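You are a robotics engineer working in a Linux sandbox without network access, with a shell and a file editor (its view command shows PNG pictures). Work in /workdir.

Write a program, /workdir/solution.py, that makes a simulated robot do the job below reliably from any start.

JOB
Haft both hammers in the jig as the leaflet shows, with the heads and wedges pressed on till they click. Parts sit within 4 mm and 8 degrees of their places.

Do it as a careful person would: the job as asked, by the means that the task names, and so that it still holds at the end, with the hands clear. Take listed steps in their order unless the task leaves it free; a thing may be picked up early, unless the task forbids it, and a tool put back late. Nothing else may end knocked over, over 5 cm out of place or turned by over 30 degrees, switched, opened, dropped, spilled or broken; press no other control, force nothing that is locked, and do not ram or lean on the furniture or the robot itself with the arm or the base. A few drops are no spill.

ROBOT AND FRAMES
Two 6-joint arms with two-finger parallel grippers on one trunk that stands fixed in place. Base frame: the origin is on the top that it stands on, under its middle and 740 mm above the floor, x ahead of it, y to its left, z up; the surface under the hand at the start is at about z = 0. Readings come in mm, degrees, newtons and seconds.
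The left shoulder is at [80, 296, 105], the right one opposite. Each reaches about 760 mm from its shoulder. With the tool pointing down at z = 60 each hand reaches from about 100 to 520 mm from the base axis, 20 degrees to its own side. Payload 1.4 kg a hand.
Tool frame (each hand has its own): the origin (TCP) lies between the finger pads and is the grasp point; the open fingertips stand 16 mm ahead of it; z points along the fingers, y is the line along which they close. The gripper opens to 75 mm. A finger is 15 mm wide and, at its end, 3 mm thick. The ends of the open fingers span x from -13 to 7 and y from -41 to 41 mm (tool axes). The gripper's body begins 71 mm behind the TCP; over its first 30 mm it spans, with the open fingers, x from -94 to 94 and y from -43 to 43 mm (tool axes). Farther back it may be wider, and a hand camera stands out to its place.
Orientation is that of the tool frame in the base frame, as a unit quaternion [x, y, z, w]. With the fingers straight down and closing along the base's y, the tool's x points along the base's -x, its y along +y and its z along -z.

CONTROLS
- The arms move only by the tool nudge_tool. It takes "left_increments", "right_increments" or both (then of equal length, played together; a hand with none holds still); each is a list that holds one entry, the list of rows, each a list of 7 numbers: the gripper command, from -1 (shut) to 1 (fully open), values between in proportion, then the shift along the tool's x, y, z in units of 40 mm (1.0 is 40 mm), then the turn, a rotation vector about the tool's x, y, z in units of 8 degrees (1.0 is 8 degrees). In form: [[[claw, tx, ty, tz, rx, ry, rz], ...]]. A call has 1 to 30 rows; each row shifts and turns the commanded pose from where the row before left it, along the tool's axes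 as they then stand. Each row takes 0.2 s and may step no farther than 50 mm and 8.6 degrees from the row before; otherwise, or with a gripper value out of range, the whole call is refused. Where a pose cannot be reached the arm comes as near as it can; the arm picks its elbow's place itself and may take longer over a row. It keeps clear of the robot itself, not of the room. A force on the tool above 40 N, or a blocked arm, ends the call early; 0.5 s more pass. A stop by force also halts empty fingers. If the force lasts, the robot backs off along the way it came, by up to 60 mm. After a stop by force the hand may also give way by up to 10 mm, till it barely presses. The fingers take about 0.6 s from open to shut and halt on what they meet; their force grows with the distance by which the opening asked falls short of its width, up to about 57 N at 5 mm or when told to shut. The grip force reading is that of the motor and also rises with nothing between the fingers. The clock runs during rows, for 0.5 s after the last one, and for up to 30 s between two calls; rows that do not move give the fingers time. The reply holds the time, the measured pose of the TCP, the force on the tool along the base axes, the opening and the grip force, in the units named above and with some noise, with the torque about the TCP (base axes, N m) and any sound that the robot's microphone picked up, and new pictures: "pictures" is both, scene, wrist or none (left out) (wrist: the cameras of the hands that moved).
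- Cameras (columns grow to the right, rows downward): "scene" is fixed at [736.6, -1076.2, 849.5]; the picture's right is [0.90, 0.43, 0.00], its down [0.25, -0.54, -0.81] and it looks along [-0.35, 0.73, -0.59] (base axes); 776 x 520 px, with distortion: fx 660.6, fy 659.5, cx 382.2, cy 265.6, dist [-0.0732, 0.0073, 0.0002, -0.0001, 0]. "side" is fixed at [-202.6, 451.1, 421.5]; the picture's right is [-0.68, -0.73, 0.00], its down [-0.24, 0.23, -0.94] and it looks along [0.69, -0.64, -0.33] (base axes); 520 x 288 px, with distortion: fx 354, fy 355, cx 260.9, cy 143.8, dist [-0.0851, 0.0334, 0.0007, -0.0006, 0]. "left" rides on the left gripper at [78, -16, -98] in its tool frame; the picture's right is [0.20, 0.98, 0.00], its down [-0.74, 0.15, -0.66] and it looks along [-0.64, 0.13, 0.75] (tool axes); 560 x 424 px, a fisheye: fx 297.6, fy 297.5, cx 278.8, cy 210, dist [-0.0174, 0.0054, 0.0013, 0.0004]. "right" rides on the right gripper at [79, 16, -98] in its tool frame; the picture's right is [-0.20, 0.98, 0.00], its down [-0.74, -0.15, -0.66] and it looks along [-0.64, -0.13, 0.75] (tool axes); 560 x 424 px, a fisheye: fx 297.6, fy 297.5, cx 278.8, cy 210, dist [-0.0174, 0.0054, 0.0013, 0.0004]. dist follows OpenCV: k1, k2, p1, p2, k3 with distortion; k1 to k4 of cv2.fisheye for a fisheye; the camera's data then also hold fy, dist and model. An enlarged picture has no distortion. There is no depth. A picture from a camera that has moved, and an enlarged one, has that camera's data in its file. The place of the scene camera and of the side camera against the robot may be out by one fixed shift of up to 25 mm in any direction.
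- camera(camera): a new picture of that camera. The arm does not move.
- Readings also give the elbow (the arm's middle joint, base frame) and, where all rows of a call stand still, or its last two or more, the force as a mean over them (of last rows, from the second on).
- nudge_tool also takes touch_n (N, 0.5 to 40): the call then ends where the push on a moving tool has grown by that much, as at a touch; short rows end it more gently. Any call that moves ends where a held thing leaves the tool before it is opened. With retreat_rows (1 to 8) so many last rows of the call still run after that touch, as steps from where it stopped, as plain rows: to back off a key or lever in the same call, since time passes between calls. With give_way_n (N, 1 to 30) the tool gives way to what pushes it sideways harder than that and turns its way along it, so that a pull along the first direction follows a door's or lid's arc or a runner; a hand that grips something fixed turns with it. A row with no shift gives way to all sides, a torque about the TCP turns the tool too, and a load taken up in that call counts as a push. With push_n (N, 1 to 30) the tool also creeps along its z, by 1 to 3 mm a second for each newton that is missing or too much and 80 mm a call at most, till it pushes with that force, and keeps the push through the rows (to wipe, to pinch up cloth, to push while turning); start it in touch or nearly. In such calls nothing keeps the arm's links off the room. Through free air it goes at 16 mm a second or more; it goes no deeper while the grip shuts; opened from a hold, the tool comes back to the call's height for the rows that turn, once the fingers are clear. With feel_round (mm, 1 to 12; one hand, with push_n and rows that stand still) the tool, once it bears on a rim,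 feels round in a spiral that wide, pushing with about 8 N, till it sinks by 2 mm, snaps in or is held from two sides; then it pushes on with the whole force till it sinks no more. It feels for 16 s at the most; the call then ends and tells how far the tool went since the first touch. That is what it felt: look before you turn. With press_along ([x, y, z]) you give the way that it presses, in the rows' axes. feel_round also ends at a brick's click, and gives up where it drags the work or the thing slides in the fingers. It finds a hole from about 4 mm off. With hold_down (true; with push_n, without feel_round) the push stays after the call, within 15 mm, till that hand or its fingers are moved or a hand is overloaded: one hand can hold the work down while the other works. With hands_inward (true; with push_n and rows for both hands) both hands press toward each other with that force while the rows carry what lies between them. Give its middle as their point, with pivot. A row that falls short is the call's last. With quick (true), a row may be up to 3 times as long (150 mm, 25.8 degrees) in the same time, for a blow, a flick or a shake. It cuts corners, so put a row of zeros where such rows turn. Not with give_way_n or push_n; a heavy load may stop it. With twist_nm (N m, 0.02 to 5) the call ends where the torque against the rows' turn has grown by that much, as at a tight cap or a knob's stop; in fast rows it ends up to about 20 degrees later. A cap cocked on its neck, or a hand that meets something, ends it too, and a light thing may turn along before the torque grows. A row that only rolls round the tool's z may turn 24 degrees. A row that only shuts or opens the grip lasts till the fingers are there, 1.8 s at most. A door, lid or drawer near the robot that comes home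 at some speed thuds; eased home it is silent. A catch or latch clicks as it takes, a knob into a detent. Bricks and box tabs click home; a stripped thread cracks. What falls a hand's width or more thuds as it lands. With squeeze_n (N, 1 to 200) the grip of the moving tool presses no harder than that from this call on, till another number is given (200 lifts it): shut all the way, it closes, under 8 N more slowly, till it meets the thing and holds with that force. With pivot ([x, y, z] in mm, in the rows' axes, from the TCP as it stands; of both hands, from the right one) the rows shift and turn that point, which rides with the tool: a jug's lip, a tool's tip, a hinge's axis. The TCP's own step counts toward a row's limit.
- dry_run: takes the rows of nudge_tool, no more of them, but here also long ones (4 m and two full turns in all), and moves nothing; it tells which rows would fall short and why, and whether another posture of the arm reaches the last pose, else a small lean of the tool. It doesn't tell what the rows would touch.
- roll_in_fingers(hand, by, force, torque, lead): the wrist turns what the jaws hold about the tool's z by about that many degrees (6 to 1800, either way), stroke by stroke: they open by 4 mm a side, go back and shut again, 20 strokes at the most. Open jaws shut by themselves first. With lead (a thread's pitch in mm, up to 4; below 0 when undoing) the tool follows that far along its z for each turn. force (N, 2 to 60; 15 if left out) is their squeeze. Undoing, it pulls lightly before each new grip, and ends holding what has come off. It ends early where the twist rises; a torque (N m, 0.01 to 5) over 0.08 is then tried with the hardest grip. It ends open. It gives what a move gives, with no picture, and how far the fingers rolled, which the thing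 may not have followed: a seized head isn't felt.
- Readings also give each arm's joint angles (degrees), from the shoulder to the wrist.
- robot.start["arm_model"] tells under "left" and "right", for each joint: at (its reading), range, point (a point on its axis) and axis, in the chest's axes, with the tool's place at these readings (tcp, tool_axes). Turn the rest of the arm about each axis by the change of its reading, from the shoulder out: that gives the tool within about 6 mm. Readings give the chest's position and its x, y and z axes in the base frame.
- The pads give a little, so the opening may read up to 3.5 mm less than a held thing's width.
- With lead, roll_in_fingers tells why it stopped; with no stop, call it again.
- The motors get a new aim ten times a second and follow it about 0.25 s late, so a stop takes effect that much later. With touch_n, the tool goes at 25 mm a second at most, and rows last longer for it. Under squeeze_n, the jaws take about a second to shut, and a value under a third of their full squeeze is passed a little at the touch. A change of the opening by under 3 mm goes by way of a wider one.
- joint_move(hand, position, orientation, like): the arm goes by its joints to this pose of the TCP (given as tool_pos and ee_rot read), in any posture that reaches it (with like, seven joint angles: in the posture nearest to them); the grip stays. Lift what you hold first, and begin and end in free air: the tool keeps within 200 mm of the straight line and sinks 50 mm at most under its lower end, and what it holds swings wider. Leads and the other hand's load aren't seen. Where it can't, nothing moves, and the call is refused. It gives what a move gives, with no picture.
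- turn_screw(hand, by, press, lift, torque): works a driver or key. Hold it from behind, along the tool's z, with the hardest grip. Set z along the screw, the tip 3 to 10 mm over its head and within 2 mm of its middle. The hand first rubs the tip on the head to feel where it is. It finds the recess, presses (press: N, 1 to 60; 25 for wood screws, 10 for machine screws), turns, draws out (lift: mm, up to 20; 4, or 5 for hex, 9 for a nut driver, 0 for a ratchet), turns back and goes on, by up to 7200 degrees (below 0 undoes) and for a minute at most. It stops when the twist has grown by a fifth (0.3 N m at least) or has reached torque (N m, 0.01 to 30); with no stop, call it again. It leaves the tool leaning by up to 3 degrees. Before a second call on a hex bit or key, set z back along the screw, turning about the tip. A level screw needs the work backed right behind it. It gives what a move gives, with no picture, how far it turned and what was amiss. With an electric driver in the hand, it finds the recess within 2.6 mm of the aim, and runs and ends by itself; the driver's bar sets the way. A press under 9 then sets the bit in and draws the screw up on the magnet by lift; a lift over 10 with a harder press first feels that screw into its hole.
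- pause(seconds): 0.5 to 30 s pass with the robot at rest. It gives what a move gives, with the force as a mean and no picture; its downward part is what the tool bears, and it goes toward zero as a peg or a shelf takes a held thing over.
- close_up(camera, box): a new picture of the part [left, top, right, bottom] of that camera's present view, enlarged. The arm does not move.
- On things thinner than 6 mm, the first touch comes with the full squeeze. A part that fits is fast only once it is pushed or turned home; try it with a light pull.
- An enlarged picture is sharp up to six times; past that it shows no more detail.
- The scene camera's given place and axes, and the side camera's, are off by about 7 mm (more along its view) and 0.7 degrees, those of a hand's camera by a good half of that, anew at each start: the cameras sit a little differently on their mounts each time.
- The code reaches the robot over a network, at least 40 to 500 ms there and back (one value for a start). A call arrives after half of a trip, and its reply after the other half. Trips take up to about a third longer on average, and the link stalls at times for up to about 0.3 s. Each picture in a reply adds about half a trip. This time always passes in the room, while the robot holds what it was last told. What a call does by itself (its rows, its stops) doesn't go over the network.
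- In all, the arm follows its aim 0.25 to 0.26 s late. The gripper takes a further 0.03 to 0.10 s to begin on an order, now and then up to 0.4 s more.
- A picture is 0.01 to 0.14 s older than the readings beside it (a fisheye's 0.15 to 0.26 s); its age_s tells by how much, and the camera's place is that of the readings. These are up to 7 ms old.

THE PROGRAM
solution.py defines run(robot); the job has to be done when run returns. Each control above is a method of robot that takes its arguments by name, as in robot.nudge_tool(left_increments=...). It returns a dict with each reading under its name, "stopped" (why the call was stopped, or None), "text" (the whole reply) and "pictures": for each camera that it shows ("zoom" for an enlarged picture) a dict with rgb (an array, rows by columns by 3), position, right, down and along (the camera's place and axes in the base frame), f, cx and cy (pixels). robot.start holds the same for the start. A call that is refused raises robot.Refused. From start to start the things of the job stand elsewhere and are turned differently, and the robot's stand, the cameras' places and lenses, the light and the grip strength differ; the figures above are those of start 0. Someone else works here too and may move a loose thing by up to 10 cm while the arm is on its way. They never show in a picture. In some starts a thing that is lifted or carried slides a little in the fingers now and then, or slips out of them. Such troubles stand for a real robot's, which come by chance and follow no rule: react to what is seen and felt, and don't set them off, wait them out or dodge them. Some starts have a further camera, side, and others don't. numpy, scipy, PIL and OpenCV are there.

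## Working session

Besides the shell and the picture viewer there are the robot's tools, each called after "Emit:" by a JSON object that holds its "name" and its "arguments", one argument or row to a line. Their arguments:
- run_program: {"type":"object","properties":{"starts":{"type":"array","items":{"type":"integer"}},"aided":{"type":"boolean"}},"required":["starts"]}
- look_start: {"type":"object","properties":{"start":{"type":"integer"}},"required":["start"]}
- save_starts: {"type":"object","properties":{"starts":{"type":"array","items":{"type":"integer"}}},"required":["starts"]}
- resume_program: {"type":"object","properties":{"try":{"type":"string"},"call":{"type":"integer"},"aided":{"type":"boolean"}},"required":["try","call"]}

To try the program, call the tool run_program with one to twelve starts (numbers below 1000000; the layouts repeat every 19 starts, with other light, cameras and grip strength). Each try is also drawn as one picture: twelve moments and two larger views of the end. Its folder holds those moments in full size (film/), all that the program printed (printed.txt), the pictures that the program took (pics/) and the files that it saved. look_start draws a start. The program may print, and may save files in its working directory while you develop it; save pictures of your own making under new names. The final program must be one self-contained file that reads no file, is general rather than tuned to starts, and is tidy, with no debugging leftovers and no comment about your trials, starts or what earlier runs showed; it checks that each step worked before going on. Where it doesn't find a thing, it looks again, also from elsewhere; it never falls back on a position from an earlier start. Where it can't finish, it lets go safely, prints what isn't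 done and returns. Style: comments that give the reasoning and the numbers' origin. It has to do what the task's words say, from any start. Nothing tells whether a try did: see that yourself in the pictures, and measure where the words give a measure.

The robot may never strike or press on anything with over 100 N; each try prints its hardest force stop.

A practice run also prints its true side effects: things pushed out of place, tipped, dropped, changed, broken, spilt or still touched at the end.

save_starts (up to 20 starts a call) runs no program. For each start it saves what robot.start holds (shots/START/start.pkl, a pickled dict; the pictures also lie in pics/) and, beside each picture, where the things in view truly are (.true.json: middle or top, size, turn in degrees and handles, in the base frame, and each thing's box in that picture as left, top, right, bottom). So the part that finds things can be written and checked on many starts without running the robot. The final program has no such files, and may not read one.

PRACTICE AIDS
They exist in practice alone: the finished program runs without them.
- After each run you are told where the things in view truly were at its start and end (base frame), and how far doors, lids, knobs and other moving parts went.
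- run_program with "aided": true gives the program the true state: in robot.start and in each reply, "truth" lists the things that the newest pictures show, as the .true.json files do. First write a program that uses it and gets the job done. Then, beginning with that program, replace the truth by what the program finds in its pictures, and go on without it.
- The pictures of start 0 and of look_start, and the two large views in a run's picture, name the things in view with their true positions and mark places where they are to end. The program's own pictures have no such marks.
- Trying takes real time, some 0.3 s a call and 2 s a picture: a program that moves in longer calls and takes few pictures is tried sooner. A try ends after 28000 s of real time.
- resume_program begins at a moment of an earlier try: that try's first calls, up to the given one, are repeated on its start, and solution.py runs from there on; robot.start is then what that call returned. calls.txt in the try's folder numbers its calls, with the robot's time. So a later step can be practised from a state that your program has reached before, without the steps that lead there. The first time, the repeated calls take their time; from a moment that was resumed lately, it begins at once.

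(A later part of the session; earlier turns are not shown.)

```bash
cd /workdir && cat src/90_job*
```

```text
# ---------------------------------------------------------------------------
# The job
# ---------------------------------------------------------------------------

class Job(Hands):
    def __init__(self, robot):
        super().__init__(robot)
        self.done, self.attempt, self.rack_was = [], 0, None
        self.to_rack = None     # while a wedge is on its way back to the rack: how it is to stand there

    def seat(self, name):
        """The pose at which a part is home. A head takes the jig's direction, as its eye
        lets it turn a little on the tenon."""
        hammer, jig = HAMMER_OF[name], self.bench.place("jig")
        if name == hammer.shaft:
            return jig @ shift(hammer.socket, 0, SOCKET_FLOOR)
        if name == hammer.wedge and self.to_rack is not None:
            return self.bench.pocket(name) @ self.to_rack
        top = self.bench.place(hammer.shaft) @ shift(z=hammer.length)
        if name == hammer.head:
            return pose(apply(top, (0, 0, -hammer.head_height / 2)), jig[:3, :3])
        return top @ shift(z=-SLOT_DEPTH)

    def miss(self, name):
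        return gap(self.seat(name), self.bench.place(name))

    def is_in(self, name):
        """Whether a part is at least started into its place."""
        miss = self.miss(name)
        return norm(miss[:2]) < 6 and -STROKES[name] < miss[2] < STROKES[name] - 1

    def leading_point(self, name):
        return np.array([0, 0, SHAPES[name].corners[:, 2].min()])

    def over(self, name, height):
        """The tool pose that holds a part so high above where it first touches."""
        return raised(self.seat(name), STROKES[name] + height) @ inv(self.belief[name])

    def enter(self, name, beside, size, within, elevation):
        """Starts the held part into its place among the things beside it, to within so many
        mm. The last 2 mm and the first few inside are left to one joint, which the others
        cannot spoil. If it still catches on the rim, places round about are tried."""
        arm, tip = self.arm, self.leading_point(name)

        def mouth():
            return apply(raised(self.seat(name), STROKES[name]), tip)

        def look():
            seen = self.watch([*beside, name], mouth() + 8 * UP, size)
            if beside[0] not in seen:
                raise Trouble(f"the {beside[0]} is not where it was")
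            return apply(self.belief[name], tip)

        self.go(arm, self.over(name, 25))
        for azimuth, ring in ((0, 0), (40, 1.5 * within), (-40, 3 * within)):
            self.look_at(self.side_eye, mouth(), azimuth, elevation, 280,
                         past=[other for other in self.bench.things if other not in (name, *beside)])
            for height in (12, 4):
                look()
                arm.straight(self.over(name, height), 10, rest=2)
            for aside in [(0, 0), *oval(ring, ring, 6 if ring else 1)]:
                point = look()
                q = arm.solve(shift(*aside) @ self.over(name, 0))[0]
                down = arm.plumb(q, point)
                arm.settle(arm.tool(q - 2 * down), point, (within, within, 1.0, 1.5, 1.5, 2), 8)
                arm.follow([arm.goal + down * depth for depth in (2, 4, 6, 8, 9)], 10, rest=1)
                if mouth()[2] - apply(arm.tool(), point)[2] > 3.5:
                    return
                arm.goal = arm.q
                arm.follow([arm.q - 4 * down], 10, rest=1)
            arm.straight(self.over(name, 25))
            self.belief.loosen(name, spread([1.5, 0.3, 1.5, 1, 1, 1], self.belief[name]))
        raise Trouble(f"the {name} did not go in")

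    def lower(self, name, stride):
        """Lowers the held part toward its seat and turns it true, each stride from where the
        last one has left it, so that no strain builds up."""
        arm, tip, short = self.arm, self.leading_point(name), np.inf
        while True:
            T = self.seat(name)
            off = apply(self.bench.place(name), tip) - apply(T, tip)
            if short - off[2] < 1 or off[2] < 1.5 and short < np.inf:
                return
            arm.goal, short = arm.q, off[2]
            arm.straight(shift(*off - min(stride, short) * UP) @ T @ inv(self.belief[name]), 6)

    def press(self, name, q, point, most=32, way=-UP):
        """From the joint angles q, presses with a point of the tool, harder and harder, till the
        part clicks or the arm can do no more."""
        arm = self.arm
        arm.goal, arm.lead, most = q, np.zeros(6), min(most, arm.might(q, way, point))
        with contextlib.suppress(Trouble):
            for force in [*range(4, most, 4), most]:
                if name not in self.bench.clicked:
                    arm.follow([q], 14, force * unit(way), point, rest=1)
        arm.follow([arm.q], 14, rest=2)

    def release(self, name):
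        """Lets go of a part in its place and draws the hand back."""
        bench, arm = self.bench, self.arm
        self.let_go()
        bench.put(name, lambda: self.seat(name), spread([0.5, 0.5, 3, 1, 1, 4]))
        if self.to_rack is not None:
            self.to_rack = None
            bench.racked.add(name)
            bench.place_wedges()
        arm.straight(raised(arm.tool(), HOVER) if "wedge" in name else arm.tool() @ shift(z=-HOVER))

    def sits(self, name):
        """Of the 4 mm and 8 degrees allowed, some are kept for the error of measuring; fewer
        if a part has been set anew and is still no better."""
        miss, (mm, degrees) = self.miss(name), (2.5, 5) if self.attempt < 3 else (3.3, 7)
        return norm(miss[:3]) < mm and norm(miss[3:]) < degrees

    def check(self, name, beside, size):
        """Measures how a part sits. A wedge that has clicked is fast as it is."""
        top = apply(self.seat(name), (0, 0, SHAPES[name].corners[:, 2].max() - size / 4))
        if name not in self.watch([*beside, name], top, size):
            self.look_at(self.eye, top, 0, 25, 170)
            if name not in self.watch([*beside, name], top, size):
                raise Trouble(f"the {name} is not seen in its place")
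        clicked, miss = name in self.bench.clicked, self.miss(name)
        if not (clicked or "shaft" in name or self.attempt >= 3 and miss[2] < 0.7):
            raise Trouble(f"the {name} has not clicked")
        if not (self.sits(name) or clicked and "wedge" in name):
            raise Trouble(f"the {name} sits {norm(miss[:3]):.1f} mm and {norm(miss[3:]):.1f} degrees off")

    def stand_shaft(self, name):
        bench, arm, hammer = self.bench, self.arm, HAMMER_OF[name]

        def grasp_at(height, tilt):
            return tip_at(shift(0, hammer.butt[1] / 2 - 3.5, height) @ FORWARD, tilt)

        def see_slot(camera):
            """An oval's outline tells little of how it is turned; the slot in its top tells it well."""
            top = apply(bench.place(name), (0, 0, hammer.length - 8))
            self.look_at(camera, top, 0, 40, 190)
            self.watch([name], top, 25, [camera])

        width, seat, standing = hammer.butt[0] - 1.5, self.seat(name), self.is_in(name)
        if bench.place(name)[2, 1] > 0.5:
            bench.put(name, lambda: bench.place(name) @ turn(z=180), 0.0)
        to_take, at_jig = self.room_to_take(name, width), Space(bench, arm, opening=width + GAPE, without=[name])

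        def slack(grasp):
            return at_jig.slack([seat @ grasp, raised(seat @ grasp, STROKES[name] + 25), seat @ grasp @ shift(z=-HOVER)])

        # A low grasp with the tool nose down lets the hand's camera see the butt.
        grasps = [(abs(tilt - 15) / 4 + abs(height - 85) / 10, grasp_at(height, tilt))
                  for tilt in range(-25, 36, 5) for height in range(85, 165, 10)]
        grasp = best_of(grasps, slack)
        if grasp is None:
            raise Trouble("the jig is out of reach")
        if standing:
            self.seize(name, grasp, width, -(seat @ grasp)[:3, 2])
            see_slot(self.side_eye)
        else:
            direct = best_of(grasps, lambda grasp: min(to_take(bench.place(name) @ grasp), slack(grasp)))
            if direct is None:      # it lies too far out, or the wrong way round
                self.move(name, [(abs(tilt) / 8 + abs(height - 115) / 10, grasp_at(height, tilt) @ turn(z=flip))
                                 for tilt in range(-40, 41, 10) for height in range(55, 170, 20) for flip in (0, 180)],
                          width, lambda T: to_take(T @ grasp))
            self.take(name, grasp if direct is None else direct, width)
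            self.go(arm, self.over(name, 25))
            see_slot(self.side_eye)
            self.enter(name, ["jig"], 45, 0.6, 28)
        self.lower(name, 12)
        self.release(name)
        self.watch([name], apply(seat, (0, 0, 150)), 150)
        self.look_at(self.eye, apply(seat, (0, 0, hammer.length - 8)), 0, 30, 150)
        self.check(name, [], 25)

    def mount_head(self, name):
        """The wrist cannot point down at the height of the shafts' tops, so a head has to come
        in a level hand, held by its eye faces. For that it is first toppled onto its side:
        set down at 57 degrees, it is well past the 45 at which a square block tips over."""
        bench, hammer = self.bench, HAMMER_OF[name]
        height = hammer.head_height
        grasp = tip_at(shift(-27, hammer.head_width / 2 - 3.5) @ turn(x=-90))
        if self.is_in(name):
            self.seize(name, grasp, height, -self.seat(name)[:3, 1])
        else:
            to_take = self.room_to_take(name, height)
            if bench.place(name)[2, 1] > -0.7 or to_take(bench.place(name) @ grasp) < 0:
                on_side = bench.place(name)[2, 1] < -0.7
                grasps = [(abs(pitch) / 6 + abs(roll) / 2, turn(x=90 * on_side) @ turn(z=yaw) @ tip_at(
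                    shift(-4 + pitch / 6, 0, 9.5 - height / 2 + abs(roll) / 6) @ DOWN @ turn(x=roll), pitch))
                          for yaw in (0, 180) for pitch in range(-45, 36, 5) for roll in (0, -8, 8, -16, 16, -24, 24)]
                self.move(name, grasps, height if on_side else hammer.head_width,
                          lambda T: to_take(T @ grasp), 0 if on_side else 57)
            self.take(name, grasp, height)
            self.enter(name, [hammer.shaft], 55, 0.4, -6)
        self.lower(name, 8)
        self.press(name, self.arm.q, self.belief[name][:3, 3], 8)
        self.release(name)
        self.belief.loosen(hammer.shaft, spread([0.3, 0.3, 0.3, 0.5, 0.5, 3]))
        if name not in bench.clicked:
            self.drive_home(name)
        self.check(name, [hammer.shaft], 70)

    def drive_home(self, name):
        """A tight head takes some 20 N, more than a level hand can give. So the fingertips press
        from above, on either side of the eye, where the tenon does not come through. Pushing
        a little away from the robot as well eases the wrist."""
        arm, hammer, tips = self.arm, HAMMER_OF[name], np.array([6, 0, 16.0])
        opening = 0.85 * hammer.butt[0]
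        space = Space(self.bench, arm, [name, hammer.shaft], opening)

        def on_top(hold, height=0):
            return raised(self.seat(name) @ hold, hammer.head_height / 2 + height)

        holds = [(abs(yaw) / 10, turn(z=90 + yaw) @ tip_at(DOWN, tilt)) for yaw in range(-30, 31, 10) for tilt in range(-60, -24, 5)]
        hold = best_of([(cost - arm.might(arm.solve(on_top(hold))[0], -UP, tips), hold) for cost, hold in holds],
                       lambda hold: space.slack([on_top(hold), on_top(hold, 35)]))
        if hold is None:
            raise Trouble(f"the top of the {name} is out of reach")
        arm.opening = opening
        self.go(arm, on_top(hold, 35))
        if name not in self.watch([hammer.shaft, name], self.seat(name)[:3, 3], 65) or not self.is_in(name):
            raise Trouble(f"the {name} is not seen on its shaft")
        arm.straight(on_top(hold, 15), 10, rest=2)
        arm.settle(on_top(hold, 14), tips, (1, 1, 2, 2, 2, 2), 3)
        arm.straight(on_top(hold), 8)
        q, ahead = arm.goal, unit(on_top(hold)[:3, 2] * [1, 1, 0])
        for lean in (0, 0.15, 0.15):
            self.press(name, q, tips, way=lean * ahead - UP)
        arm.straight(on_top(hold, HOVER))
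        self.belief.loosen(name, spread([0.3, 0.3, 4, 0.5, 0.5, 3]))
        self.belief.loosen(hammer.shaft, spread([0.3, 0.3, 0.3, 0.5, 0.5, 3]))

    def shift_rack(self, then):
        """Slides the rack to the nearest place T where then(T, space) leaves a good slack."""
        bench, rack = self.bench, self.bench.place("rack")
        self.rack_was = rack if self.rack_was is None else self.rack_was
        space = Space(bench, self.arm, ["table"], 13 + GAPE, without=["rack", *bench.racked])
        self.slide_rack([(np.hypot(x, y) / 20 + abs(yaw) / 15, shift(x, y) @ rack @ turn(z=yaw))
                         for x in range(-160, 161, 20) for y in range(-160, 161, 20) for yaw in (0, -20, 20)],
                        lambda T: then(T, space))

    def rack_wedge(self, name):
        """A fallen wedge can only be pinched by its edges, and a hand that holds it so cannot
        reach the slot. It is stood in the rack again. Standing it up turns the hand by a right
        angle, which the table allows only from about half of that, one way or the other."""
        bench, arm, width = self.bench, self.arm, np.ptp(SHAPES[name].corners[:, 1])

        def pinch(tilt, yaw, at=WEDGE_LENGTH - 7):      # with the fingertips on the table
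            return shift(2.3, 0, at) @ turn(y=-90) @ turn(z=yaw) @ tip_at(DOWN, tilt)

        def to_stand(option, rack, space):
            T = rack @ shift(HAMMER_OF[name].slot, 0, RACK_FLOOR) @ option[1] @ option[0]
            return space.slack([T, raised(T, HOVER)], 1)

        def possible(options):
            space = Space(bench, arm, ["rack"], width + GAPE, without=[name])
            return [(cost, option) for cost, option in options if to_stand(option, bench.place("rack"), space) >= 0]

        if not arm.held:
            options = [(0, (pinch(*way), turn(z=flip))) for way in ((-42, 180), (-45, 180), (30, 0), (32, 0)) for flip in (0, 180)]
            if not possible(options):
                self.shift_rack(lambda T, space: max(to_stand(option, T, space) for _, option in options) - 2)
            options, to_take = possible(options), self.room_to_take(name, width)
            if not best_of(options, lambda option: to_take(bench.place(name) @ option[0])):
                across, along = ([(abs(tilt) / 8, pinch(tilt, yaw + side, WEDGE_LENGTH / 2)) for tilt in range(-40, 31, 10)
                                  for yaw in (0, 180)] for side in (0, 90))
                fits = best_of(across, lambda grasp: to_take(bench.place(name) @ grasp)) is not None
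                self.move(name, *((across, width) if fits else (along, WEDGE_LENGTH)),
                          lambda T: max([to_take(T @ option[0]) for _, option in options], default=-1))
            option = best_of(options, lambda option: to_take(bench.place(name) @ option[0]))
            if not option:
                raise Trouble(f"the {name} cannot be taken as it lies")
            self.to_rack = option[1]
            self.take(name, option[0], width)
        if not self.is_in(name):
            self.enter(name, ["rack"], 45, 0.7, 30)
        self.lower(name, 6)
        self.release(name)

    def set_wedge(self, name):
        """A wedge is taken by its flat faces, with the tool already tilted as far as it has to
        be up at the head. Where the rack stands too near the arm's foot for that, it is moved."""
        bench, arm, hammer = self.bench, self.arm, HAMMER_OF[name]
        if self.to_rack is not None or not (arm.held or name in bench.racked or self.is_in(name)):
            self.rack_wedge(name)
        seat, at_jig = self.seat(name), Space(bench, arm, [hammer.head, hammer.shaft], 4 + GAPE, without=[name])
        grasps = [(abs(tilt + 45) / 4, turn(z=90) @ tip_at(shift(z=WEDGE_LENGTH - 10) @ DOWN, tilt))
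                  for tilt in range(-60, -24, 5)]
        grasps = [(cost, grasp) for cost, grasp in grasps if at_jig.slack([seat @ grasp, raised(seat @ grasp, HOVER)]) > 0
                  and arm.might(arm.solve(seat @ grasp)[0], -UP, (0, 0, 10)) >= 15]
        if not grasps:
            raise Trouble("the jig is out of reach")
        options = [(cost, (turn(z=flip), grasp)) for cost, grasp in grasps for flip in (0, 180)]

        def best_option():
            to_take = self.room_to_take(name, 4)
            return best_of(options, lambda option: to_take(bench.place(name) @ option[0] @ option[1]))

        def from_rack(rack, space):
            return min(max(space.slack([T, raised(T, hover(name))]) for T in (
                rack @ shift(HAMMER_OF[wedge].slot, 0, RACK_FLOOR) @ flip @ grasp for _, (flip, grasp) in options))
                for wedge in bench.racked) - 6

        if self.is_in(name) and not arm.held:
            self.seize(name, min(grasps, key=lambda pair: pair[0])[1], 4)
        elif not arm.held:
            option = best_option() or self.shift_rack(from_rack) or best_option()
            if not option:
                raise Trouble(f"the {name} is out of reach")
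            bench.put(name, lambda: bench.place(name) @ option[0], 0.0)
            self.take(name, option[1], 4)
        if not self.is_in(name):
            self.enter(name, [hammer.head, hammer.shaft], 35, 0.7, 25)
        self.lower(name, 6)
        self.press(name, arm.q, self.belief[name][:3, 3])
        self.release(name)
        self.check(name, [hammer.head, hammer.shaft], 40)

    def return_rack(self, _):
        self.slide_rack([(np.hypot(x, y) / 2, shift(x, y) @ self.rack_was) for x in (-15, 0, 15) for y in (-15, 0, 15)])

    def free_hand(self):
        """After a mishap: leaves what is held in a safe place and gets the hand clear. Only a
        wedge stays in the hand, since it is hard to pick up from the table."""
        arm = self.arm
        with contextlib.suppress(Trouble):
            arm.grip(arm.opening)       # tells whether the load is still there
        if arm.held in STROKES and self.is_in(arm.held):
            self.release(arm.held)
        elif arm.held and "wedge" not in arm.held:
            self.put_aside()
        space = Space(self.bench, arm)
        if space.clearance(arm.q) < 15:
            ways = [raised(arm.tool() @ shift(z=-back), up) for back, up in ((0, 30), (30, 0), (20, 20), (0, 0))]
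            arm.straight(max(ways[:1 if arm.held else None], key=lambda T: space.slack([T])), 10)
        self.work_with(self.main)

    def check_jig(self):
        """If the jig has been moved, finds it again. The parts in it have gone with it."""
        bench, before = self.bench, self.bench.place("jig")
        middle = apply(before, (0, 0, 40))
        for camera in [self.scene] * self.scene_is_true + [self.side_eye]:
            if camera is self.scene or self.look_at(camera, middle, 0, 40, 330):
                camera.shoot(around(middle, 150))
                if camera.see("jig", [on_table("jig", before, 5, 3)], 0.7):
                    break
        else:
            for arm in bench.arms:
                bench.travel(arm, FOLDED)
            things = bench.things
            bench.forget(["jig", *self.done])
            try:
                self.spot_jig()
            finally:
                bench.things = things
        for name in self.done:
            bench.put(name, lambda: self.seat(name), spread([0.4, 0.4, 0.3, 0.4, 0.4, 4]))

    def is_at(self, name, place, error):
        """Looks whether a part is at place(), give or take an error."""
        top = apply(place(), (0, 0, SHAPES[name].corners[:, 2].max()))
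        self.bench.put(name, place, error)
        self.look_at(self.eye, top, 0, 25, 200)
        return name in self.watch([name], top, min(1.5 * SHAPES[name].radius, 60))

    def recover(self, name):
        """Finds out where a part has got to: into its place, into the rack or onto the table."""
        bench = self.bench
        self.free_hand()
        self.check_jig()
        if self.arm.held and self.to_rack is None:
            return
        last = bench.place(name)[:3, 3]
        if not self.arm.held and name in STROKES:
            self.to_rack, off = None, last - self.seat(name)[:3, 3]
            if norm(off[:2]) < 30 and off[2] > -15 and self.is_at(
                    name, lambda: raised(self.seat(name), 4), spread([0.7, 0.7, 5, 2, 2, 5])):
                return
        if name == "rack" or "wedge" in name:
            bench.forget({*bench.racked, name} - {self.arm.held})
            self.find(["rack"], bench.place("rack")[:3, 3])
            if name == "rack" or self.arm.held:
                return
            bench.racked.add(name)
            if self.is_at(name, lambda: bench.pocket(name), spread([0.5, 0.5, 2, 3, 3, 3])):
                return
            bench.racked.remove(name)
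        self.find([name], last)

    def insist(self, step, name):
        searches = 0
        for self.attempt in range(8):
            try:
                if self.attempt:
                    self.recover(name)
                self.bench.travel(self.helper, FOLDED)
                self.bench.listen_for = name
                return step(name)
            except Trouble as trouble:
                print(f"Trouble with the {name}: {trouble}.")
                searches += isinstance(trouble, Lost)
                if searches == 2:
                    break
        raise Trouble(f"the {name} could not be put in its place")

    def do(self):
        """The leaflet's order: both shafts, both heads, both wedges. The hammer farther from
        the helper comes first each time, so that the other does not block its view."""
        self.find_jig()
        self.find(["rack"] + [name for hammer in HAMMERS for name in (hammer.shaft, hammer.head)])
        hammers = sorted(HAMMERS, key=lambda hammer: -norm(self.seat(hammer.shaft)[:3, 3] - self.helper.foot))
        for k, step in enumerate((self.stand_shaft, self.mount_head, self.set_wedge)):
            for hammer in hammers:
                self.insist(step, hammer[k])
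                self.done.append(hammer[k])
        for hammer in hammers:      # pressing the wedge may have turned a hammer in its socket
            if abs(self.miss(hammer.head)[5]) > 6:
                self.insist(self.mount_head, hammer.head)
        if self.rack_was is not None:
            self.insist(self.return_rack, "rack")

    def withdraw(self):
        for _ in range(3):
            with contextlib.suppress(Trouble):
                self.free_hand()
                if self.arm.held:
                    self.put_aside()
                for arm in (self.helper, self.arm):
                    self.bench.travel(arm, FOLDED)
                return
        raise Trouble("the hands could not be drawn back")


def run(robot):
    job = Job(robot)
    for part in (job.do, job.withdraw):
        try:
            part()
        except Trouble as trouble:
            print(f"Stopped: {trouble}.")
    left = [name for name in STROKES if name not in job.done]
    print(f"Not done: {', '.join(left)}." if left else "Both hammers are hafted.")
```

```bash
cd /workdir && cat src/40_belief* src/70_sight*
```

```text
# ---------------------------------------------------------------------------
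# What is known, and how well
# ---------------------------------------------------------------------------

def spread(sizes, frame=None):
    """The covariance of a pose's error from six standard deviations. These hold in its own
    axes, or in those of another frame, in which the pose is then given."""
    A = np.diag(np.asarray(sizes, float)) if frame is None else carry(frame) * sizes
    return A @ A.T


class Belief:
    """Everything that is known only roughly, as one Kalman filter: the joints' errors,
    the cameras' mountings and the things' poses. Each unknown is six numbers. Since their
    errors are kept together, two things seen in one picture are known against each other
    far better than either is known in the room."""

    def __init__(self):
        self.slots, self.anchors, self.used = {}, {}, set()
        self.x, self.cov = np.zeros(0), np.zeros((0, 0))

    def __getitem__(self, name):
        self.used.add(name)
        x, anchor = self.x[self.slots[name]], self.anchors[name]
        return x.copy() if anchor is None else anchor @ step(x)

    def rates(self, f):
        """The pose that f() works out from the unknowns, and its derivative by them."""
        self.used = set()
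        T, J = f(), np.zeros((6, len(self.x)))
        for slot in [self.slots[name] for name in self.used]:
            for i in range(slot.start, slot.stop):
                self.x[i] += 0.01
                D = inv(T) @ f()
                self.x[i] -= 0.01
                J[:, i] = 100 * np.r_[D[:3, 3], np.degrees(D[[2, 0, 1], [1, 2, 0]] - D[[1, 2, 0], [2, 0, 1]]) / 2]
        return T, J

    def doubt(self, f):
        """The standard deviations of the pose f()."""
        J = self.rates(f)[1]
        return np.sqrt(np.diag(J @ self.cov @ J.T))

    def set(self, name, value, error):
        """Starts an unknown anew: as a pose, as a function of the others that gives a pose,
        or (None) as six plain numbers about zero."""
        if name not in self.slots:
            self.slots[name] = slice(len(self.x), len(self.x) + 6)
            self.x, self.cov = np.pad(self.x, (0, 6)), np.pad(self.cov, (0, 6))
        anchor, J = self.rates(value) if callable(value) else (value, np.zeros((6, len(self.x))))
        slot, shared = self.slots[name], J @ self.cov
        own = shared @ J.T + error
        self.cov[slot], self.cov[:, slot] = shared, shared.T
        self.cov[slot, slot], self.x[slot], self.anchors[name] = own, 0, anchor

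    def loosen(self, name, error):
        self.cov[self.slots[name], self.slots[name]] += error

    def fade(self, name, keep, error):
        """Lets an unknown that wanders about zero forget all but a share of its past."""
        slot = self.slots[name]
        self.x[slot] *= keep
        self.cov[slot] *= keep
        self.cov[:, slot] *= keep
        self.loosen(name, (1 - keep ** 2) * error)

    def learn(self, f, fit, error):
        """Takes in a fit of the pose f(). error is what no fit can get below."""
        weight = np.linalg.inv(fit.cov) - np.linalg.inv(fit.prior)
        blunt = np.linalg.inv(np.eye(6) + weight @ error)
        weight, pull = blunt @ weight, blunt @ np.linalg.solve(fit.cov, fit.x)
        before = self.x.copy()
        for _ in range(2):      # once more from the new estimate, as turns of some degrees aren't linear
            T, J = self.rates(f)
            now = gap(fit.T, T)
            J = np.linalg.solve(carry(turn(*now[3:])), J)
            gain = self.cov @ J.T @ np.linalg.inv(np.eye(6) + weight @ J @ self.cov @ J.T)
            self.x = before + gain @ (pull - weight @ (now + J @ (before - self.x)))
        self.cov = self.cov - gain @ weight @ J @ self.cov
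        self.cov = (self.cov + self.cov.T) / 2


# ---------------------------------------------------------------------------
# Looking
# ---------------------------------------------------------------------------

LEVEL = turn(y=90)      # a level tool that points along x, with its camera below


def on_floor(solid, T):
    """A solid, turned by T, that touches the table with its middle over the origin."""
    return shift(z=-apply(T, solid.corners - solid.middle)[:, 2].min()) @ T @ shift(*-solid.middle)


def lying_poses(name):
    """The ways a thing can lie on the table with its middle at the origin and its length along x."""
    turns = {"shaft": [turn(z=-90) @ turn(x=-90)], "head": [turn(), turn(x=-90)], "wedge": [turn(y=90)]}
    return [on_floor(SHAPES[name], T) for T in turns.get(name.split()[-1], [turn()])]


def on_table(name, T, mm, degrees):
    """The error of a pose that may be off along the table and about the upright."""
    frame = shift(*apply(T, SHAPES[name].middle))
    return spread([mm, mm, 0.4, 0.2, 0.2, degrees], inv(frame) @ T)


class Camera:
    """A hand's camera or the scene camera. Its true mounting is one of the unknowns."""

    def __init__(self, bench, name, arm=None):
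        self.bench, self.belief, self.name, self.arm = bench, bench.belief, name, arm
        self.view = self.wide = View(bench.robot.start["pictures"][name])
        self.mat = None if arm else self.wide.mat       # at the start a hand may see little of the mat
        self.mount = inv(arm.forward(arm.q)) @ self.view.told if arm else self.view.told
        error = [2.5, 2.5, 5.5, 0.4, 0.4, 0.4] if arm else [14, 14, 18, 0.8, 0.8, 0.8]      # the data sheet's
        self.belief.set((name, "mount"), self.mount, spread(error))

    def pose(self):
        mount = self.belief[self.name, "mount"]
        return self.arm.tool() @ mount if self.arm else mount

    def faces(self, point):
        return self.wide.covers(self.wide.project(apply(inv(self.pose()), point)), -40)

    def shoot(self, points=None):
        """Takes a picture, enlarged around some points (base frame) if they are given."""
        size = self.wide.size - 1
        pixels = [0 * size, size] if points is None else self.wide.project(apply(inv(self.pose()), points))
        low, high = np.clip([np.min(pixels, axis=0) - 8, np.max(pixels, axis=0) + 8], 0, size)
        share = max(*(high - low) / size, 1 / 6)
        if share > 0.7:
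            picture = self.bench.call("camera", camera=self.name)["pictures"][self.name]
        else:
            middle = np.clip((low + high) / 2, share * size / 2, size - share * size / 2)
            box = np.r_[middle - share * size / 2, middle + share * size / 2].astype(int).tolist()
            picture = self.bench.call("close_up", camera=self.name, box=box)["pictures"]["zoom"]
        self.view = View(picture, self.mat)
        self.mat = self.view.mat
        if self.arm:
            self.arm.is_at(self.arm.inverse(self.view.told @ inv(self.mount))[0])

    def screens(self, but=()):
        """All that may hide something from this camera, with its pose in the camera's frame."""
        bench, screens = self.bench, []
        for arm in bench.arms:
            tool = arm.tool()
            screens += [(FINGERS[side], tool @ shift(y=side * arm.width / 2), 1.0) for side in FINGERS]
            screens.append((PALM, tool, 2.0))
            if arm is not self.arm:
                balls = bench.balls(arm)
                screens.append((Balls(balls[balls[:, 3] >= 14]), np.eye(4), 0.0))
        screens += [(SHAPES[name], bench.place(name), 0.5) for name in bench.things if name not in but]
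        return [(solid, inv(self.pose()) @ T, margin) for solid, T, margin in screens]

    def fit(self, solid, place, error=0.0, screens=()):
        """Fits a solid, expected at place() and with some more error, to the latest picture."""
        def seen():
            return inv(self.pose()) @ place()

        T, J = self.belief.rates(seen)
        # No fit is better than the shapes are known; that tells most along the line of sight.
        sight = inv(T)[:3, 3] - solid.middle
        floor = spread([0.1] * 3 + [0.1 + 8 / solid.radius] * 3, shift(*-solid.middle))
        floor[:3, :3] += np.outer(sight, sight) * (0.002 + 0.15 / solid.radius) ** 2
        fits = []
        for seed in range(3):       # a wide search may catch on the wrong edges
            fits.append(Fit(self.view, solid, T, J @ self.belief.cov @ J.T + error + floor, screens, seed))
            if fits[-1].share > 0.88 or not fits[-1].searched:
                break
        fit = max(fits, key=Fit.merit)
        fit.floor = floor
        return fit

    def learn(self, place, fit):
        self.belief.learn(lambda: inv(self.pose()) @ place(), fit, fit.floor)

    def see_fingers(self):
        """The open fingers show where on the hand the camera truly sits."""
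        fit = self.fit(OPEN_FINGERS, self.arm.tool, screens=[(PALM, inv(self.pose()) @ self.arm.tool(), 2.0)])
        if fit.share > 0.6:
            self.learn(self.arm.tool, fit)

    def see(self, name, wider=(), least=0.6):
        """Looks for a thing where it is believed to be, and with each of the wider errors if
        that fits better. Returns whether it was found; None if it is out of view."""
        def place():
            return self.bench.place(name)

        screens, best = self.screens([name]), None
        for error in (0.0, *wider):
            fit = self.fit(SHAPES[name], place, error, screens)
            if best is None or fit.share > best[0].share + 0.05 and fit.merit() > best[0].merit():
                best = fit, error
            if best[0].share > 0.93:
                break
        fit, error = best
        if fit.share < least or fit.found < 20:
            return None if fit.edges.count < 35 else False
        self.belief.loosen(name, error)
        self.learn(place, fit)
        return True

    def leaning(self, name, T):
        """The further error of a pose on the table if the thing leans on something: it
        is then tilted, and nearer along the line of sight."""
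        middle = SHAPES[name].middle
        sight = unit(apply(inv(T), self.pose()[:3, 3]) - middle)
        error = spread([0, 0, 0, 12, 12, 12], shift(*-middle))
        error[:3, :3] += np.outer(sight, sight) * 25 ** 2
        return error

    def choose(self, guesses, fallen):
        """Of some guesses (name, pose on the table), takes the one that fits best, if any does."""
        screens = self.screens([name for name, _ in guesses])
        for leans in range(1 + fallen):
            best = 0.72 + 0.06 * leans, None
            for name, T in guesses:
                more = leans * self.leaning(name, T)
                fit = self.fit(SHAPES[name], lambda: T, on_table(name, T, 9, 6) + more, screens)
                if fit.found >= 40 and fit.share > best[0]:
                    best = fit.share, (name, T, more, fit)
            if best[1]:
                name, T, more, fit = best[1]
                self.bench.put(name, T, on_table(name, T, 200, 30) + more)     # the guess came from this picture
                self.learn(lambda: self.bench.place(name), fit)
                return name
        return None

    def spots(self, name, most=3):
        """Where on the table a thing may lie, by colour alone: poses at which points inside
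        it show its material and points around it do not. The best come first."""
        bench, solid, lying, eye = self.bench, SHAPES[name], lying_poses(name)[0], self.pose()
        corners = apply(lying, solid.corners[-40:] if name == "jig" else solid.corners)
        half, middle = np.ptp(corners, axis=0) / 2, (corners.min(0) + corners.max(0)) / 2
        like = self.view.mask(STEEL if "head" in name else SHINY if "wedge" in name else WOOD)
        pitch = min(7, 0.6 * half[1])
        centres = np.mgrid[-60:760:pitch, -760:760:pitch, 0:1].reshape(3, -1).T
        centres[:, 2] = middle[2] + bench.ground(centres) * ("wedge" in name)

        def read(points):
            pixels = self.view.project(apply(inv(eye), points))
            index = np.clip(np.rint(pixels), 0, self.view.size - 1).astype(int)
            return np.where(self.view.covers(pixels), like[index[..., 1], index[..., 0]], 0.4)

        slant = norm(centres[:, :2] - eye[:2, 3]) / np.maximum(eye[2, 3] - centres[:, 2], 1)
        keep = np.flatnonzero((read(centres) > 0.6) & (slant < 2.6) & (bench.to_leaflet(centres) > 0))
        feet = Balls(np.vstack([POLE] + [moved(shift(*arm.foot), np.vstack([PLATE, LINKS[0]])) for arm in bench.arms]))
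        for other, T, margin in self.screens([name]) + [(feet, inv(eye), 0.0)]:
            keep = keep[~other.hides(inv(T)[:3, 3], apply(inv(eye @ T), centres[keep]), margin + half[2] / 4)]
        if not len(keep):
            return []
        keep = keep[::len(keep) // 3000 + 1]
        centres, blur = centres[keep], half[2] * slant[keep] + pitch
        inner = np.array([[x, y, 0] for x in np.linspace(-0.85, 0.85, 7) for y in (-0.4, 0.4)]) * half
        ring = np.array([[x, y, 0] for x in np.linspace(-0.8, 0.8, 5) for y in (-1, 1)] + [[-1, 0, 0], [1, 0, 0]] * 2)
        outer = ring * half + np.trunc(ring) * blur[:, None, None]
        yaws = np.arange(0, 180, min(400 / half[0], 12))
        scores = np.array([read(centres[:, None] + apply(turn(z=yaw), inner)).mean(1)
                           - read(centres[:, None] + apply(turn(z=yaw), outer)).mean(1) for yaw in yaws])
        found = []
        while len(found) < most and scores.max() > 0.55:
            yaw, at = np.unravel_index(scores.argmax(), scores.shape)
            found.append(shift(*centres[at] - middle[2] * UP) @ turn(z=yaws[yaw]))
            scores[:, norm(centres - centres[at]) < max(0.7 * half[0], 35)] = 0
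        return found

    def find(self, wanted, fallen=False):
        """Searches a new picture for things that lie on the table, and enlarges each likely
        spot to tell which thing it is and which way round. Returns the names found."""
        bench, found, tried = self.bench, [], []
        self.shoot()
        for name, spot in [(name, spot) for name in wanted for spot in self.spots(name)]:
            kind = name.split()[-1]
            if name in found or any(other == kind and norm(p - spot[:3, 3]) < 30 for other, p in tried):
                continue
            tried.append((kind, spot[:3, 3]))
            alike = [other for other in wanted if other.endswith(kind) and other not in found]
            self.shoot(apply(spot @ lying_poses(name)[0], SHAPES[name].corners * 1.15))
            if kind == "shaft":     # against the mat, hickory reads about 0.62 red and ash 0.43
                red = self.tint(apply(spot, np.linspace((-80, 0, 12), (80, 0, 12), 17)))[0]
                alike = [other for other in alike if ("hickory" in other) == (red > 0.53)]
            guesses = [(other, spot @ turn(z=yaw) @ T) for other in alike for T in lying_poses(other) for yaw in (0, 180)]
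            if kind in ("jig", "rack"):     # alike from both sides: the front faces the robot, or the way it did
                back = bench.place(name)[:3, 1] if name in self.belief.slots else spot[:3, 3]
                guesses = [max(guesses, key=lambda guess: guess[1][:3, 1] @ back)]
            found.append(self.choose(guesses, fallen and name in STROKES))
            if found[-1] == "rack":
                self.tell_ends()
                bench.place_wedges()
        return [name for name in found if name]

    def tint(self, points):
        """The middling tints, against the mat, at some points in the latest picture."""
        return np.median(tints(self.view.colours(self.view.project(apply(inv(self.pose()), points)))), axis=0) - self.mat

    def tell_ends(self):
        """The rack looks the same from both ends, but the wide wedge's top is brass."""
        bench, top = self.bench, np.array([[0, y, RACK_FLOOR + WEDGE_LENGTH] for y in np.linspace(-3, 3, 5)])
        narrow, wide = [self.tint(apply(bench.place("rack") @ shift(hammer.slot), top))[1] for hammer in HAMMERS]
        if narrow > wide and len(bench.racked) == 2:
            bench.put("rack", lambda: bench.place("rack") @ turn(z=180), 0.0)

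    def aimed(self, target, azimuth, elevation, distance, roll=0.0):
        """The tool pose from which the camera sees a point in the free part of its picture,
        which is 20 degrees from the tool's z toward the fingers."""
        sight = shift(*target) @ turn(z=azimuth) @ turn(y=elevation) @ LEVEL @ shift(z=-distance)
        return sight @ turn(z=roll) @ turn(y=20) @ shift(*-self.mount[:3, 3])
```

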